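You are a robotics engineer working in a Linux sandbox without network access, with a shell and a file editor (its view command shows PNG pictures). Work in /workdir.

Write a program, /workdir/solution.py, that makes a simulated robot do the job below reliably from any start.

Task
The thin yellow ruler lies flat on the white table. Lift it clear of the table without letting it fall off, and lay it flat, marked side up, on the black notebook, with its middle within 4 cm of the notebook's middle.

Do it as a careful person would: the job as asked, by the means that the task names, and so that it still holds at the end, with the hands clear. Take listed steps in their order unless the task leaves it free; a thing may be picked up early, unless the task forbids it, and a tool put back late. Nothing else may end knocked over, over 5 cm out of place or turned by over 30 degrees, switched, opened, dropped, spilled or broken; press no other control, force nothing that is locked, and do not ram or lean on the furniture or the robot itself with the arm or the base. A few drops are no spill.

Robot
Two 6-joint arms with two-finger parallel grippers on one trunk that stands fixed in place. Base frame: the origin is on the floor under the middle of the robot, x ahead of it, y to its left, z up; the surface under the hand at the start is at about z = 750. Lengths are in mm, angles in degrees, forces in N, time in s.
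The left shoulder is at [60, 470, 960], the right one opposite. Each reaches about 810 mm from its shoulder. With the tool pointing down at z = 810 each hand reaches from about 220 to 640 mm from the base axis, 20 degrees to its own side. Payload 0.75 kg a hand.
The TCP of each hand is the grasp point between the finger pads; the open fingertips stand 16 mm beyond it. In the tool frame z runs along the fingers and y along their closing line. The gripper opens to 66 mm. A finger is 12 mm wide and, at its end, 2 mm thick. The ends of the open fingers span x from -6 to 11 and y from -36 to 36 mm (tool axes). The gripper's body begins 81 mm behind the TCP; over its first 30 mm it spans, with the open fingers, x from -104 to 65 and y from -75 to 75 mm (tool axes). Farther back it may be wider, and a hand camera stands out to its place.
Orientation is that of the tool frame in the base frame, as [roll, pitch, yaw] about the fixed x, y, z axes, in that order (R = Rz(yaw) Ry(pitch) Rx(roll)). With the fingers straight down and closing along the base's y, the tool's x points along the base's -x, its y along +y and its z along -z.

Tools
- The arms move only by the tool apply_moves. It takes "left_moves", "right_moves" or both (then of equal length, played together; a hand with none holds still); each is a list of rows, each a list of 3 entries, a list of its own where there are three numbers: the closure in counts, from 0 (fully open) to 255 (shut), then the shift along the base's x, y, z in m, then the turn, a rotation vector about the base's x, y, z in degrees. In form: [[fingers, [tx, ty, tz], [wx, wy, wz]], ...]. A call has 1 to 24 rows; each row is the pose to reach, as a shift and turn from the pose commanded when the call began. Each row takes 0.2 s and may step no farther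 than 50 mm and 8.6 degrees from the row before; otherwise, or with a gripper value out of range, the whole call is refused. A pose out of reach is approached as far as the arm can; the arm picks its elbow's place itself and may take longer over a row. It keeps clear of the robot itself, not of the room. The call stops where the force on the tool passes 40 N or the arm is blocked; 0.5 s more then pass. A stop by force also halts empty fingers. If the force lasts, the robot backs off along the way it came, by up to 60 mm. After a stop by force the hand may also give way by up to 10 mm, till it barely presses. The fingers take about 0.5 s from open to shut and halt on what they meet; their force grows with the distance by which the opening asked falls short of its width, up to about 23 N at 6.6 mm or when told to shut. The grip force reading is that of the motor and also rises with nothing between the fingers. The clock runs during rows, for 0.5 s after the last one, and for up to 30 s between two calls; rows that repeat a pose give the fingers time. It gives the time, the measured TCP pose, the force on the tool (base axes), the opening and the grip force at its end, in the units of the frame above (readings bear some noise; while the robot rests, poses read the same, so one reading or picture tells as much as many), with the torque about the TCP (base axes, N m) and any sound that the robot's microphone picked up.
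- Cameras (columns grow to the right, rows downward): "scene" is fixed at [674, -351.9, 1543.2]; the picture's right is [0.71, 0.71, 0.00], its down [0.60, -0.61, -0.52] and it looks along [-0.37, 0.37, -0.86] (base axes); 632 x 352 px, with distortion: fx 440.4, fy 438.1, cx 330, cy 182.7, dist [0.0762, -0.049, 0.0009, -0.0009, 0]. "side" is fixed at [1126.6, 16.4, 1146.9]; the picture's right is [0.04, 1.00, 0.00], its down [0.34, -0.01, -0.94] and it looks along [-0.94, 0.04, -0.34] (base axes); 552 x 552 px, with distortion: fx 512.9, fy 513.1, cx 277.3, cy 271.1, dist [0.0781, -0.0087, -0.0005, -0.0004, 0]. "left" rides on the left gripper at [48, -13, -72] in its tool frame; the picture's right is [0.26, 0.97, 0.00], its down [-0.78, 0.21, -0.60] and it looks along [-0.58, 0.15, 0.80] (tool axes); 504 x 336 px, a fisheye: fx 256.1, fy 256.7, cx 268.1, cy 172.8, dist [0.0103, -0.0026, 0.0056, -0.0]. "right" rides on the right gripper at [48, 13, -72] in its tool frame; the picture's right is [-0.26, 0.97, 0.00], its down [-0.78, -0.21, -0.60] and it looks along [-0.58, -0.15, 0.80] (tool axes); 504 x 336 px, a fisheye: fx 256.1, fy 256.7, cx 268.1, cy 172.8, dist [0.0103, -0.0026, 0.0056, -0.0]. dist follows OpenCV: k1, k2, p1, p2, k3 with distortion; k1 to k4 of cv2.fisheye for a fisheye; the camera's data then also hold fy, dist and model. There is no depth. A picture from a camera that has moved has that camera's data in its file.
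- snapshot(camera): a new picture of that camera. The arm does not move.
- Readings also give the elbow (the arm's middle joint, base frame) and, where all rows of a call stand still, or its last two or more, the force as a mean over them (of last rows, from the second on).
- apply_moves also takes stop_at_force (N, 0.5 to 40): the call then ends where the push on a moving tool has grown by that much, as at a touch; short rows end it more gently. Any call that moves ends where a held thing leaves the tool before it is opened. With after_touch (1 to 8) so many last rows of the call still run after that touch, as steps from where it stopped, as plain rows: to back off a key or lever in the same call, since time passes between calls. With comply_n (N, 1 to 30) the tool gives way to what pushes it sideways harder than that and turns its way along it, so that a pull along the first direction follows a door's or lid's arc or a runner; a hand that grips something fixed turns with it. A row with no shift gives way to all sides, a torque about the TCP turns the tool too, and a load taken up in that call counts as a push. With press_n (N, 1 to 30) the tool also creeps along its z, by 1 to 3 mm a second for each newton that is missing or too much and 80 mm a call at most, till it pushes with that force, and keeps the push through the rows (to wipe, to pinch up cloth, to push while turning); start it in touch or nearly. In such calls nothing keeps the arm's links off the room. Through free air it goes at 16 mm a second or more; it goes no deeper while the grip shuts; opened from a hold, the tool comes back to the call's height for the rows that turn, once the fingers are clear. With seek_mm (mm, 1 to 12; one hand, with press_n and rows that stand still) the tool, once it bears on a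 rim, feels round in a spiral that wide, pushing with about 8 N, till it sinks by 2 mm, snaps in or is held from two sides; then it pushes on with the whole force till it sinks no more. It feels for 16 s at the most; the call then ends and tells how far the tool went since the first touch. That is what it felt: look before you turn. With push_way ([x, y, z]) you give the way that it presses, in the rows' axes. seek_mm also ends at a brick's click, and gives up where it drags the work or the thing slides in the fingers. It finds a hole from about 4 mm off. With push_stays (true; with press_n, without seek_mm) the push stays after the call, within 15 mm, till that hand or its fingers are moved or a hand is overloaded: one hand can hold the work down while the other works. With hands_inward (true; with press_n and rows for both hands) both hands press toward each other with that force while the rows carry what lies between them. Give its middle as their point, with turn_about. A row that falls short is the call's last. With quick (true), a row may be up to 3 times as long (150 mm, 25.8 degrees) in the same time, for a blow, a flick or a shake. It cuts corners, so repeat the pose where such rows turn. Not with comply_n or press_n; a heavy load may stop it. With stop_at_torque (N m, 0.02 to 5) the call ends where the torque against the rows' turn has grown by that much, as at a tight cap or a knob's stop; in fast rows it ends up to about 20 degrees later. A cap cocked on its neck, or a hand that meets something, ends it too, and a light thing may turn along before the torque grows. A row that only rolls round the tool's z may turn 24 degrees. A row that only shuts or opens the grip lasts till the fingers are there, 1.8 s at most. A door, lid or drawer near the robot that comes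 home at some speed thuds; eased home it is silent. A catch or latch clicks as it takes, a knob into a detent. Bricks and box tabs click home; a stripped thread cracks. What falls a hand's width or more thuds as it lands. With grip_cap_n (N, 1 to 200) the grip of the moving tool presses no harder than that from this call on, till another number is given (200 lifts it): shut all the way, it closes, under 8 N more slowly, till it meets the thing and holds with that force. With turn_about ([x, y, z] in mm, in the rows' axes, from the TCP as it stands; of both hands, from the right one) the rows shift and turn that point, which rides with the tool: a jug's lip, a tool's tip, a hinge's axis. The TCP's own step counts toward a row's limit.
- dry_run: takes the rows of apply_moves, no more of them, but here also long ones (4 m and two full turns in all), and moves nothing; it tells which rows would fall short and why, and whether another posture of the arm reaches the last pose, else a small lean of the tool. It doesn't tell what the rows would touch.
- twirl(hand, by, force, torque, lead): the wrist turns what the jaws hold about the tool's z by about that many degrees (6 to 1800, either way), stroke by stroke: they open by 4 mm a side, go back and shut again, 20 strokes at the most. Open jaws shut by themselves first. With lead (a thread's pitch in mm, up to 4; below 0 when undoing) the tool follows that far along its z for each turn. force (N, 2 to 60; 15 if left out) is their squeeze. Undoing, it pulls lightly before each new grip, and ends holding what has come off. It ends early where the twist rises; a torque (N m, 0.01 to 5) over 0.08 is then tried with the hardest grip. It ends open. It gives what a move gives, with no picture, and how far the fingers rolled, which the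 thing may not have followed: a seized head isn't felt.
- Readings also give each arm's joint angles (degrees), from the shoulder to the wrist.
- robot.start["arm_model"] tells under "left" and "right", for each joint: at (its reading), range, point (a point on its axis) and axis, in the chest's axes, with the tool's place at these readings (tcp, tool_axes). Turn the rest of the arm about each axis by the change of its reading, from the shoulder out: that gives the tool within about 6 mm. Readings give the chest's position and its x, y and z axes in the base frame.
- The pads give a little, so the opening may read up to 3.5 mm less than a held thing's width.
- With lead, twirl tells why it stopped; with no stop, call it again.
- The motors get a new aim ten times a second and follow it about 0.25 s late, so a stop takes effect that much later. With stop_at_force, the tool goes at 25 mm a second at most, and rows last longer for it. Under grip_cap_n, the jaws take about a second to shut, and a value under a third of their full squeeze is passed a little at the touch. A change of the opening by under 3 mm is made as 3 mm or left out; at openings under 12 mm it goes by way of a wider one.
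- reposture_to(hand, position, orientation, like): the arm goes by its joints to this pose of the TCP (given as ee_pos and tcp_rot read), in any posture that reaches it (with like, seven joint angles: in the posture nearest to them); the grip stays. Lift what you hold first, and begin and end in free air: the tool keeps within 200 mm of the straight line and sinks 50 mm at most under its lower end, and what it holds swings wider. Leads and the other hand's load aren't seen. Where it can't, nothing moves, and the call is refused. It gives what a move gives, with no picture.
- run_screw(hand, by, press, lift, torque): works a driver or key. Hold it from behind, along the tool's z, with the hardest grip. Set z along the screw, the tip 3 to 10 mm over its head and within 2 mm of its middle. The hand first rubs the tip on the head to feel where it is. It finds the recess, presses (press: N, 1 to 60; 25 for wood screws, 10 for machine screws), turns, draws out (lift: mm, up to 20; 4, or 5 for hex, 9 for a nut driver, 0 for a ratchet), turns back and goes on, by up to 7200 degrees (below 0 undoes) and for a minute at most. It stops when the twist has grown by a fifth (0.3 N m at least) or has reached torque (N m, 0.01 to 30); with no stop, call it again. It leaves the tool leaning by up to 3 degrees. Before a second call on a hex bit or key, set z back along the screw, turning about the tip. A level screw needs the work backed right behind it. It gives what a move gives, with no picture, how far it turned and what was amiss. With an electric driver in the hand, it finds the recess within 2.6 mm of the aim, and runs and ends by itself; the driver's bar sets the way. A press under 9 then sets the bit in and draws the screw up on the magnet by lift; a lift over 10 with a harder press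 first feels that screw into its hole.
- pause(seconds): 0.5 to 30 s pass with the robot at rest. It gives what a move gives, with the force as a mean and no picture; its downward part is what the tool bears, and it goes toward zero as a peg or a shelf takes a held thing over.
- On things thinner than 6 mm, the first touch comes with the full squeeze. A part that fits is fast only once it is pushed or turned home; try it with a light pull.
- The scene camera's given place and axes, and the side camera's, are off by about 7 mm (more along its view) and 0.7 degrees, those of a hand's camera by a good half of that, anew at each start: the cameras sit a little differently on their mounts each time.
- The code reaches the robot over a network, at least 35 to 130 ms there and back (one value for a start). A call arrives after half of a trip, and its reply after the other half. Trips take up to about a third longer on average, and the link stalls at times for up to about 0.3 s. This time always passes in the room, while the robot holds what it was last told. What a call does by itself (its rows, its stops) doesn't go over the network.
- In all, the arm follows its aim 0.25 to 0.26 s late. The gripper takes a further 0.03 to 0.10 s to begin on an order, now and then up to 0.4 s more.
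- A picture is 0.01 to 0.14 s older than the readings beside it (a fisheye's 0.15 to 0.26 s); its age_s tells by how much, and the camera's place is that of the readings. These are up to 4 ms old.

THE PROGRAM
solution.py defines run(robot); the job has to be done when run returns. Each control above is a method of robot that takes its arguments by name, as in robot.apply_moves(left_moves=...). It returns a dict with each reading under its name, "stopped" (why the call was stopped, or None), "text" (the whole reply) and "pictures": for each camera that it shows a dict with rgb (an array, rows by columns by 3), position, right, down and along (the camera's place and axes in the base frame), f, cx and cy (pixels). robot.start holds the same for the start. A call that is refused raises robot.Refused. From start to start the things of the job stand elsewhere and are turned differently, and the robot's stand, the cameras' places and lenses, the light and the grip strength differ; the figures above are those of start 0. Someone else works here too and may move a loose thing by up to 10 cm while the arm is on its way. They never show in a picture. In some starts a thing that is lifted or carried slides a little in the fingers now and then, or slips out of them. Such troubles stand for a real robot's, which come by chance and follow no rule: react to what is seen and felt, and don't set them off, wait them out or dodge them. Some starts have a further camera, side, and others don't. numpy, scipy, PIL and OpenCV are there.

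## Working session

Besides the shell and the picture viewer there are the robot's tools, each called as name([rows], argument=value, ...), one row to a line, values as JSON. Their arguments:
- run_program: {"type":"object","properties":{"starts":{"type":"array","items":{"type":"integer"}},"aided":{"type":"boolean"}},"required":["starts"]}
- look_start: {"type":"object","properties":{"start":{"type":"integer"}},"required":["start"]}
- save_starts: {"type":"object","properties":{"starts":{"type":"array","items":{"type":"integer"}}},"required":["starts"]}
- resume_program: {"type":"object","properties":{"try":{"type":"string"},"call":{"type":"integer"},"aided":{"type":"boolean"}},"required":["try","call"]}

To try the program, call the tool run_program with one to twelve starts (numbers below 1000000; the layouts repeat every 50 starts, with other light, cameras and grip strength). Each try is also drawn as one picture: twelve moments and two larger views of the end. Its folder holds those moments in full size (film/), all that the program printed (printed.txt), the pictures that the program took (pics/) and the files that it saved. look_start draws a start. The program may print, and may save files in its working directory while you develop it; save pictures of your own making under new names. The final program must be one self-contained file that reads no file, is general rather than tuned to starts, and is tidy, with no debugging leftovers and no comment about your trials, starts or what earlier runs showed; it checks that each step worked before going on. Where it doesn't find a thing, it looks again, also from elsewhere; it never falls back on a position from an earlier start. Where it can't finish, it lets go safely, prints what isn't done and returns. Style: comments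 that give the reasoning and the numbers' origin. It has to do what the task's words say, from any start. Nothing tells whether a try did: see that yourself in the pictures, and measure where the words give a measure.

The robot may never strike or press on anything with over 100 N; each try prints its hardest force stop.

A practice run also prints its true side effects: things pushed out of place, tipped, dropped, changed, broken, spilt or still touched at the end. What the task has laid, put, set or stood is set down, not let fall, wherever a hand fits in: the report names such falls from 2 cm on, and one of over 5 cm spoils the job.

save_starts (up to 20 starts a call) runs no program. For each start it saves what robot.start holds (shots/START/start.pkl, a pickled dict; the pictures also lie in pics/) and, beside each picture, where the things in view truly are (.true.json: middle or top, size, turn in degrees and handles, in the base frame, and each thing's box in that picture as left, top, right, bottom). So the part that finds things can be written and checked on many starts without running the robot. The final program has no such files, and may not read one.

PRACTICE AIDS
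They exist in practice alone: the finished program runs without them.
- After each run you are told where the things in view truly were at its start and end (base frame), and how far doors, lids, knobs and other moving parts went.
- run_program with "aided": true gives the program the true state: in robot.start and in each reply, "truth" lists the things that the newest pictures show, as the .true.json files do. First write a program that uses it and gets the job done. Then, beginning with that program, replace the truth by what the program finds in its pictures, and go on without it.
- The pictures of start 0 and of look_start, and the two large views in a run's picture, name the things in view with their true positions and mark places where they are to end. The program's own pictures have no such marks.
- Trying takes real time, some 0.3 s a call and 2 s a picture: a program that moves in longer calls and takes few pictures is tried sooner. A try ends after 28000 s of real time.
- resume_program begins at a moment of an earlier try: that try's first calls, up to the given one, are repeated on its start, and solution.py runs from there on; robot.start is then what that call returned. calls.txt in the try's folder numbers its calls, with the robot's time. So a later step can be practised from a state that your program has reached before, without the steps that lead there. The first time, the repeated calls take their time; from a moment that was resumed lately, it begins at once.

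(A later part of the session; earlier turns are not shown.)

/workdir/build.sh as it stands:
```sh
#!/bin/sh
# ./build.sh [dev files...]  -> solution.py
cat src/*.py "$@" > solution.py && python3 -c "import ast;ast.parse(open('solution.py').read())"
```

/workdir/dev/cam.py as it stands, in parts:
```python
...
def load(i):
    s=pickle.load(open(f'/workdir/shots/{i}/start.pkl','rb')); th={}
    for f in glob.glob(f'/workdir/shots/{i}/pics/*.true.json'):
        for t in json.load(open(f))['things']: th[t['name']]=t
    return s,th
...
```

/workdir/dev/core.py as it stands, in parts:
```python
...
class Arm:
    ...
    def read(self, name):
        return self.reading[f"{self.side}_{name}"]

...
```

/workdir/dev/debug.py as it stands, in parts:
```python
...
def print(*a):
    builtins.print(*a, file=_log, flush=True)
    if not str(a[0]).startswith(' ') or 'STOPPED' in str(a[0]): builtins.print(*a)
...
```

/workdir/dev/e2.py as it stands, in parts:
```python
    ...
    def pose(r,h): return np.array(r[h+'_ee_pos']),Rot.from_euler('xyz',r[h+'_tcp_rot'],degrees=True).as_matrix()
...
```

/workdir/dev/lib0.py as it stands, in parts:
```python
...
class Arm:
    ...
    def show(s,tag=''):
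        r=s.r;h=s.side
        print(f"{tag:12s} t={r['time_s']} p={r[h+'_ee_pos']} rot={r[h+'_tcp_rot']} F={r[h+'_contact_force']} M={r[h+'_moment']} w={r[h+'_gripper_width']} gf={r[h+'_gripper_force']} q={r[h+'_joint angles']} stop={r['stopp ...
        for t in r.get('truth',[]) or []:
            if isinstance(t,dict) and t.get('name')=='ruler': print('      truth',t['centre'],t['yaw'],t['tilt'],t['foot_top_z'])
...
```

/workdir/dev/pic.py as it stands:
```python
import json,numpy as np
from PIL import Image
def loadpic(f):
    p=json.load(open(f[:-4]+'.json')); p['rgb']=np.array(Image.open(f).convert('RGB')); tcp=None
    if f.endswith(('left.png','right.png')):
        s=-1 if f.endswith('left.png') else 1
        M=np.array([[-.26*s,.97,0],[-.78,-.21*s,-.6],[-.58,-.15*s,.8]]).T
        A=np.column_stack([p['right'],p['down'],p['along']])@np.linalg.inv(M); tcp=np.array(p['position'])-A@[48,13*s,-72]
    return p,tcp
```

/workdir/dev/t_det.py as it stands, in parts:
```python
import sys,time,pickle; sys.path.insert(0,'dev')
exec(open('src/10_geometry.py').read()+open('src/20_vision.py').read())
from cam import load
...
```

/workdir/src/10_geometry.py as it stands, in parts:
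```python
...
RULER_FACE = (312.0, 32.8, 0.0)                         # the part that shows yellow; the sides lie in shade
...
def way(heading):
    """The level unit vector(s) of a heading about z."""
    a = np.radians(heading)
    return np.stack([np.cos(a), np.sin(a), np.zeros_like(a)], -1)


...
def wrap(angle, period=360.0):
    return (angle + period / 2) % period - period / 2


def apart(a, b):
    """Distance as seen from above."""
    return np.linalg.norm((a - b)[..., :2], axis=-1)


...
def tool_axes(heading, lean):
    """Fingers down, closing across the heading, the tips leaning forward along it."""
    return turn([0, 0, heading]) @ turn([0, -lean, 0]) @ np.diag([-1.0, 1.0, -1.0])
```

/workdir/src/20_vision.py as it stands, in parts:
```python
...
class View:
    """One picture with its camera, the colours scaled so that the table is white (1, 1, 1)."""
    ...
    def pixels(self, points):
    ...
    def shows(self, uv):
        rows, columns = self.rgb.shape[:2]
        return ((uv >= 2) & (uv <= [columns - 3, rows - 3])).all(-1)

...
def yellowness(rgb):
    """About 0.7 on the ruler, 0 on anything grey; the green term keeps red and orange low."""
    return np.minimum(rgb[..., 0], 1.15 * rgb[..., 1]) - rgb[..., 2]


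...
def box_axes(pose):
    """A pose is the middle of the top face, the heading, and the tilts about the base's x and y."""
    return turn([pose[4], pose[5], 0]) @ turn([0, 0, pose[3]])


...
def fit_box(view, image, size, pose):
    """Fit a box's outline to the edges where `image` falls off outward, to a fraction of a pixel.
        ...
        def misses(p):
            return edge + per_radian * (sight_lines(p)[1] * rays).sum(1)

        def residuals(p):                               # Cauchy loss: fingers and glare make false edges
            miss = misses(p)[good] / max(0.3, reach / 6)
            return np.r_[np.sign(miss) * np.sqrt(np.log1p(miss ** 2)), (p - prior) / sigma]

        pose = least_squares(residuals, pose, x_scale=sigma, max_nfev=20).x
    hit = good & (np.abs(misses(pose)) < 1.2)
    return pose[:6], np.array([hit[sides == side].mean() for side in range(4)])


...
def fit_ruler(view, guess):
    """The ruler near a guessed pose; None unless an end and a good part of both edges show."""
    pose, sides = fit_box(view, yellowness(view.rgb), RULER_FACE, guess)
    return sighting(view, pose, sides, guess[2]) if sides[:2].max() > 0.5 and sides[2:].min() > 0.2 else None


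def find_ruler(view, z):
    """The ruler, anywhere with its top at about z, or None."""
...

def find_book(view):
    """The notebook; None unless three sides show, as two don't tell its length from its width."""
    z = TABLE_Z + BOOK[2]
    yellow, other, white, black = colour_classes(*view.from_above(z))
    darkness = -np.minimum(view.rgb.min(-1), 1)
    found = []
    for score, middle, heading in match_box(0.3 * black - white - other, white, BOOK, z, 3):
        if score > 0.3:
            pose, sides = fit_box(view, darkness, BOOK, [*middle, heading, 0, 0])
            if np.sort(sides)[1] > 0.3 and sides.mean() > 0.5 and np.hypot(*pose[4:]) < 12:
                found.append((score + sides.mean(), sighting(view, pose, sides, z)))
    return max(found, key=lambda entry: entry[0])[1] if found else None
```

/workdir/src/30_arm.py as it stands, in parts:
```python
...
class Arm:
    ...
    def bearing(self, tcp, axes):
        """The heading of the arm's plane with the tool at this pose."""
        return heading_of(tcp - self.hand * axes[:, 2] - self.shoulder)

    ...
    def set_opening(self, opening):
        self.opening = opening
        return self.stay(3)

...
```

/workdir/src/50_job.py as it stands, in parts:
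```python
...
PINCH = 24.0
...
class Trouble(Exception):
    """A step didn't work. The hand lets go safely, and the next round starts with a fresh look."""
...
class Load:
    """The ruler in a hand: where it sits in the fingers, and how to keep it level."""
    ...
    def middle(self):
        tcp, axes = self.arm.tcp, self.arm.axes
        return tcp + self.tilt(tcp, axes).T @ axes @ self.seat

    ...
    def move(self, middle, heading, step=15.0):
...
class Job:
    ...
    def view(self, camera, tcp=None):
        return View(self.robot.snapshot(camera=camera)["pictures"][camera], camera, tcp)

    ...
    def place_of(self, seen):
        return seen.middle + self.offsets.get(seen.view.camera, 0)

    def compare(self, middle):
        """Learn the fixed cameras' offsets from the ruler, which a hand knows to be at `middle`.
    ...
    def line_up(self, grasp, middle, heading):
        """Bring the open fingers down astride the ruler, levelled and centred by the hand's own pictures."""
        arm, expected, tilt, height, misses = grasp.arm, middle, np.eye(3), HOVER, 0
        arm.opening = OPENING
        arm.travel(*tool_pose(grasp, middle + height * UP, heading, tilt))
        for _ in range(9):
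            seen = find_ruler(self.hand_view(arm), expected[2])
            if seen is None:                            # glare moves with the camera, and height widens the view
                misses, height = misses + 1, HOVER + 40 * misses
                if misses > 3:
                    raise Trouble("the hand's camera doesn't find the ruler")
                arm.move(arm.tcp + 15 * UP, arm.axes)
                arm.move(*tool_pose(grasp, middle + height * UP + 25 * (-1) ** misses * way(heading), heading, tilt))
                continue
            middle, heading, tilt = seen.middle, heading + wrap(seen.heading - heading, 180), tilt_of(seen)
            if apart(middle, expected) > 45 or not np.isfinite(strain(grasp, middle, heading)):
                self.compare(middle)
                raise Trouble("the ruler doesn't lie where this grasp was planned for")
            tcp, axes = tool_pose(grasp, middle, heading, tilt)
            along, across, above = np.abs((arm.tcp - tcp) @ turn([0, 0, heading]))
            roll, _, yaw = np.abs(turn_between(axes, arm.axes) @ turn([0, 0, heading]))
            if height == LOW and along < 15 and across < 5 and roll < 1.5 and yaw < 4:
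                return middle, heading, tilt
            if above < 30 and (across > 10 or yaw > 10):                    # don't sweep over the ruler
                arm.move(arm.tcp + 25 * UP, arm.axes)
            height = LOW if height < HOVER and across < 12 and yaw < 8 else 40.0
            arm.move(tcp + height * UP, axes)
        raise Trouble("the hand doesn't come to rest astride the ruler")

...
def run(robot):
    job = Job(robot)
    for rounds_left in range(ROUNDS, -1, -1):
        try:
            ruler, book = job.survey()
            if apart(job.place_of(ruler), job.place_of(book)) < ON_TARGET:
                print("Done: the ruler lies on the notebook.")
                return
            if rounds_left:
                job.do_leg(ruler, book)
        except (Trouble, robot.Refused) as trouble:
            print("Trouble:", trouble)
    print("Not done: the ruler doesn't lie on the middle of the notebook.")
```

```bash
cd /workdir; python3 - <<'E'
def sub(f,a,b):
    s=open(f).read(); assert s.count(a)==1,(f,a,s.count(a)); open(f,'w').write(s.replace(a,b))
v='src/20_vision.py'
sub(v,"    hit = good & (np.abs(misses(pose)) < 1.2)\n","    hit = good & (np.abs(misses(pose)) < 1.2) & (abs(pose[6]) < 2)      # no blur swells it by more\n")
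sub(v,"    pose, sides = fit_box(view, yellowness(view.rgb), RULER_FACE, guess)\n",
"    plain = ndimage.grey_closing(yellowness(view.rgb), 5)               # the print could pass for an end\n    pose, sides = fit_box(view, plain, RULER_FACE, guess)\n")
j='src/50_job.py'
sub(j,"                self.compare(middle)\n","                self.compare(np.r_[middle[:2], expected[2]])\n")
E
python3 dev/t_det.py scene,side 0 50 | grep -v BAD
cat > dev/faults.py <<'E'


# ---- development only: fault injection, chosen by the start number's thousands
import os, re
_m = re.search(r'start(\d+)', os.getcwd()); MODE = int(_m.group(1)) // 1000 if _m else -1
print(' mode', MODE, os.getcwd())
E
./build.sh dev/debug.py dev/faults.py; cat runs/012_start125/calls.txt | head -5; ls runs/012_start125
```

```text
time 68.44039702415466
scene ruler missed []
  err pct50/90/max [ 9.38 19.33 30.65] yaw [0.36 1.13 1.43] score min/10/50 [0.58 1.   1.  ]
scene notebook missed []
  err pct50/90/max [ 9.22 17.49 31.79] yaw [0.55 1.3  3.54] score min/10/50 [0.67 0.78 0.95]
side ruler missed []
  err pct50/90/max [ 9.53 21.28 34.54] yaw [0.68 1.74 3.1 ] score min/10/50 [0.64 0.97 1.  ]
side notebook missed [1, 22, 42, 48]
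  err pct50/90/max [ 7.71 22.46 37.84] yaw [0.51 1.68 5.17] score min/10/50 [0.64 0.77 0.94]
1 3.0 s apply_moves
2 6.5 s apply_moves
3 6.6 s snapshot
4 12.8 s apply_moves
5 14.0 s apply_moves
calls.txt
film
film.png
log.txt
moves.pkl
pics
printed.txt
solution.py
```

```bash
cd /workdir; cat > dev/under.py <<'E'


def _carry(self, load, leg, book, table):
    arm=load.arm
    arm.move(np.array([480.,250,960]), tool_axes(load.heading,0))
    arm.move(np.array([480.,250,1000]), tool_axes(0,20))
    arm.move(np.array([620.,200,1050]), tool_axes(0,85))
    self.view('side'); self.view('scene')
    raise SystemError('end')
Job.carry=_carry
Job.let_go=lambda *a: None
E
./build.sh dev/debug.py dev/faults.py dev/under.py
```

```text
(no output)
```

run_program(starts=[27], aided=true)

```text
start 27: the program crashed; ended at 41 s after 23 calls; force stops 0; side effects: ruler tipped; ruler is still touched; ruler doesn't lie flat; picture: runs/013_start27/film.png
truly, at the start (base frame, mm): ruler middle [538.0, 159.0, 751.0], turned 89.0 degrees; notebook middle [413.0, -160.0, 756.0], turned 75.0 degrees; top muslin square middle [746.0, 154.0, 757.0], its own corners [[867.0, 53.0, 757.0], [873.0, 268.0, 757.0], [636.0, 266.0, 758.0], [604.0, 24.0, 756.0]], 100% lying open; muslin square middle [745.0, 155.0, 756.0], its own corners [[867.0, 35.0, 753.0], [876.0, 277.0, 761.0], [628.0, 276.0, 754.0], [602.0, 27.0, 756.0]], 100% lying open; muslin square middle [749.0, 157.0, 754.0], its own corners [[883.0, 35.0, 753.0], [882.0, 287.0, 753.0], [621.0, 279.0, 752.0], [603.0, 23.0, 752.0]], 100% lying open; pencil middle [420.0, 494.0, 754.0], turned 90.0 degrees; muslin square middle [752.0, 162.0, 751.0], its own corners [[899.0, 50.0, 751.0], [887.0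, 277.0, 751.0], [623.0, 290.0, 751.0], [593.0, 29.0, 752.0]], 100% lying open; muslin square middle [756.0, 157.0, 755.0], its own corners [[882.0, 49.0, 755.0], [899.0, 269.0, 755.0], [633.0, 288.0, 754.0], [602.0, 19.0, 752.0]], 100% lying open; muslin square middle [756.0, 161.0, 753.0], its own corners [[895.0, 42.0, 752.0], [884.0, 289.0, 752.0], [632.0, 290.0, 753.0], [605.0, 20.0, 752.0]], 100% lying open; muslin square middle [760.0, 165.0, 753.0], its own corners [[893.0, 50.0, 753.0], [899.0, 279.0, 751.0], [649.0, 290.0, 753.0], [591.0, 38.0, 751.0]], 100% lying open; muslin square middle [762.0, 157.0, 752.0], its own corners [[892.0, 37.0, 752.0], [902.0, 282.0, 750.0], [643.0, 286.0, 752.0], [606.0, 20.0, 751.0]], 100% lying open
truly, at the end (base frame, mm): ruler middle [637.0, 195.0, 1039.0], turned 178.0 degrees; notebook middle [413.0, -160.0, 756.0], turned 75.0 degrees; top muslin square middle [746.0, 154.0, 757.0], its own corners [[867.0, 53.0, 757.0], [873.0, 268.0, 757.0], [636.0, 266.0, 758.0], [604.0, 24.0, 756.0]], 100% lying open; muslin square middle [745.0, 155.0, 756.0], its own corners [[867.0, 35.0, 753.0], [876.0, 277.0, 761.0], [628.0, 276.0, 754.0], [602.0, 27.0, 756.0]], 100% lying open; muslin square middle [756.0, 157.0, 755.0], its own corners [[882.0, 49.0, 755.0], [899.0, 269.0, 755.0], [633.0, 288.0, 754.0], [602.0, 19.0, 752.0]], 100% lying open; muslin square middle [749.0, 157.0, 754.0], its own corners [[883.0, 35.0, 753.0], [882.0, 287.0, 753.0], [621.0, 279.0, 752.0], [603.0, 23.0, 752.0]], 100% lying open; muslin square middle [752.0, 162.0, 751.0], its own corners [[899.0, 50.0, 751.0], [887.0, 277.0, 751.0], [623.0, 290.0, 751.0], [593.0, 29.0, 752.0]], 100% lying open; muslin square middle [760.0, 165.0, 753.0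], its own corners [[893.0, 50.0, 753.0], [899.0, 279.0, 751.0], [649.0, 290.0, 753.0], [591.0, 38.0, 751.0]], 100% lying open; muslin square middle [756.0, 161.0, 753.0], its own corners [[895.0, 42.0, 752.0], [884.0, 289.0, 752.0], [632.0, 290.0, 753.0], [605.0, 20.0, 752.0]], 100% lying open; muslin square middle [762.0, 157.0, 752.0], its own corners [[892.0, 37.0, 752.0], [902.0, 282.0, 750.0], [643.0, 286.0, 752.0], [606.0, 20.0, 751.0]], 100% lying open
Traceback (most recent call last):
  File "solution.py", line 901, in run
    try: _run(R())
         ~~~~^^^^^
  File "solution.py", line 880, in run
    job.do_leg(ruler, book)
    ~~~~~~~~~~^^^^^^^^^^^^^
  File "solution.py", line 864, in do_leg
    z = self.carry(load, leg, book, table)
  File "solution.py", line 948, in _carry
    raise SystemError('end')
SystemError: end
```

```bash
cd /workdir; head -1 runs/013_start27/log.txt; f=$(ls runs/013_start27/pics/*side.png | tail -1); python3 -c "
import cv2;im=cv2.imread('$f');cv2.imwrite('view/a.png',cv2.resize(im[20:400,330:552],None,fx=1.5,fy=1.5))"
```

```text
 mode 0 /workdir/runs/013_start27
```

View /workdir/view/a.png

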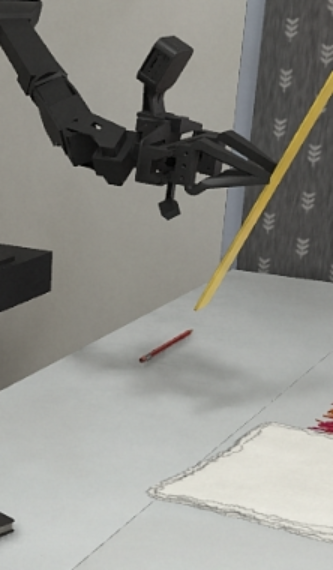

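```bash
cd /workdir
cat > dev/t_print.py <<'E'
import sys,glob; sys.path.insert(0,'dev')
from pic import loadpic
exec(open('src/10_geometry.py').read()+open('src/20_vision.py').read())
np.set_printoptions(precision=3,suppress=True,linewidth=200)
def prof(seen):
    x,y=np.meshgrid(np.arange(-140,141,1.),np.arange(-12,12.1,2))
    uv=seen.view.pixels(seen.pose[:3]+np.stack([x,y,0*x],-1)@box_axes(seen.pose).T)
    im=seen.view.rgb[...,:2].mean(-1); ink=1-im/np.maximum(ndimage.grey_closing(im,5),.05)
    v=ndimage.map_coordinates(ink,[uv[...,1],uv[...,0]],order=1); v[~seen.view.shows(uv)]=np.nan
    p=np.nanmean(v,1)
    return p if p[:6].sum()<p[7:].sum() else p[::-1]
for name,fs in(('scene',sorted(glob.glob('shots/*/pics/000_scene.png'))),('side',sorted(glob.glob('shots/*/pics/000_side.png'))[::2]),('hand',[f for f in sorted(glob.glob('runs/012*/pics/*t.png')) if '000_' not in f])):
    R=[]
    for f in fs:
        p,tcp=loadpic(f); r=find_ruler(View(p,'x',tcp),752.6)
        if r: R.append(prof(r))
    R=np.array(R); print(name,len(R)); print(np.percentile(R,[0,50,100],axis=0)); print('marked',np.percentile(R[:,4:10].max(1),[0,5,50]),'plain',np.percentile(R[:,1:3].max(1),[50,95,100]))
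E
python3 dev/t_print.py
```

```text
scene 60
[[0.003 0.003 0.003 0.003 0.003 0.006 0.036 0.071 0.026 0.006 0.004 0.013 0.042]
 [0.027 0.015 0.01  0.008 0.009 0.024 0.091 0.134 0.1   0.029 0.018 0.034 0.109]
 [0.048 0.034 0.022 0.018 0.03  0.104 0.159 0.174 0.159 0.095 0.05  0.136 0.211]]
marked [0.08  0.094 0.137] plain [0.015 0.028 0.034]
side 30
[[0.003 0.004 0.003 0.002 0.005 0.006 0.013 0.022 0.008 0.003 0.004 0.006 0.022]
 [0.016 0.011 0.01  0.011 0.012 0.013 0.082 0.082 0.104 0.035 0.025 0.029 0.062]
 [0.063 0.032 0.023 0.033 0.082 0.141 0.166 0.159 0.161 0.13  0.127 0.171 0.177]]
marked [0.089 0.095 0.133] plain [0.012 0.021 0.032]
hand 66
[[0.002 0.002 0.002 0.002 0.002 0.003 0.035 0.038 0.029 0.003 0.013 0.014 0.004]
 [0.009 0.008 0.009 0.008 0.008 0.007 0.072 0.063 0.063 0.007 0.018 0.024 0.017]
 [0.018 0.017 0.018 0.018 0.02  0.017 0.122 0.097 0.131 0.019 0.032 0.039 0.041]]
marked [0.045 0.048 0.073] plain [0.009 0.017 0.018]
```

```bash
cd /workdir; python3 - <<'E'
def sub(f,a,b):
    s=open(f).read(); assert s.count(a)==1,(f,a,s.count(a)); open(f,'w').write(s.replace(a,b))
v='src/20_vision.py'
sub(v,'''def find_book(view):''','''def shows_print(ruler):
    """Is the marked side up? The row of figures darkens its lane by 5 % or more; grain makes under 2 %."""
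    along, across = np.meshgrid(np.arange(-140.0, 141), np.arange(-8.0, 9, 2))
    face = np.stack([along, across, np.zeros_like(along)], -1)
    uv = ruler.view.pixels(ruler.pose[:3] + face @ box_axes(ruler.pose).T)
    light = ruler.view.rgb[..., :2].mean(-1)
    ink = 1 - light / np.maximum(ndimage.grey_closing(light, 5), 0.05)
    shown = ruler.view.shows(uv)
    lanes = (ndimage.map_coordinates(ink, [uv[..., 1], uv[..., 0]], order=1) * shown).sum(1) / (shown.sum(1) + 1)
    return np.ptp(lanes) > 0.025


def find_book(view):''')
j='src/50_job.py'
sub(j,'''                print("Done: the ruler lies on the notebook.")
''','''                print("Done: the ruler lies on the notebook." if shows_print(ruler) else
                      "Not done: the ruler lies on the notebook, but its marks don't show.")
''')
E
cat > dev/faults.py <<'E'


# ---- development only: fault injection, chosen by the start number's thousands
import os, re
START = int(re.search(r'start(\d+)', os.getcwd()).group(1)); MODE = START // 1000
_rng = np.random.default_rng(START); _F = dict(n=0, done=False, book=None, final=False)
def _drop(load):
    _F['done'] = True; print(' INJECT drop at', load.middle, load.heading)
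    load.arm.set_opening(45); load.arm.set_opening(PINCH); raise Trouble('injected slip')
_nl = Job.next_leg
def _next_leg(s, m, h, book, table, held=None):
    leg = _nl(s, m, h, book, table, held); _F['book'] = s.place_of(book); _F['final'] = bool(leg and leg.final); return leg
Job.next_leg = _next_leg
_lm = Load.move; _when = _rng.integers(2, 7); _dist = _rng.uniform(70, 170)
def _move(s, middle, heading, step=15.0):
    _F['n'] += 1
    if not _F['done']:
        if MODE == 1 and _F['n'] >= _when and step == 15: _lm(s, (s.middle + middle) / 2, s.heading + wrap(heading - s.heading) / 2); _drop(s)
        if MODE == 2 and _F['final'] and step == 15 and apart(middle, _F['book']) < _dist:
            a, b = apart(s.middle, _F['book']), apart(middle, _F['book']); t = np.clip((a - _dist) / (a - b), 0, 1)
            _lm(s, s.middle + t * (middle - s.middle), s.heading + t * wrap(heading - s.heading)); _drop(s)
        if MODE == 4 and _F['final'] and step == 8 and middle[2] < s.middle[2]:
            _F['done'] = True; d = way(s.arm.bearing(s.arm.tcp, s.arm.axes) + _rng.uniform(90, 270)) * _rng.uniform(40, 75)
            print(' INJECT misplace', d); _lm(s, s.middle + d, heading); middle = middle + d
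    return _lm(s, middle, heading, step)
Load.move = _move
_ji = Job.__init__
def _init(s, robot):
    _ji(s, robot)
    if MODE == 3: s.fixed_cameras = []
    if MODE == 5: s.fixed_cameras = ['side']
    if MODE == 6: s.fixed_cameras = ['scene']
Job.__init__ = _init
E
./build.sh dev/debug.py dev/faults.py
```

```text
(no output)
```

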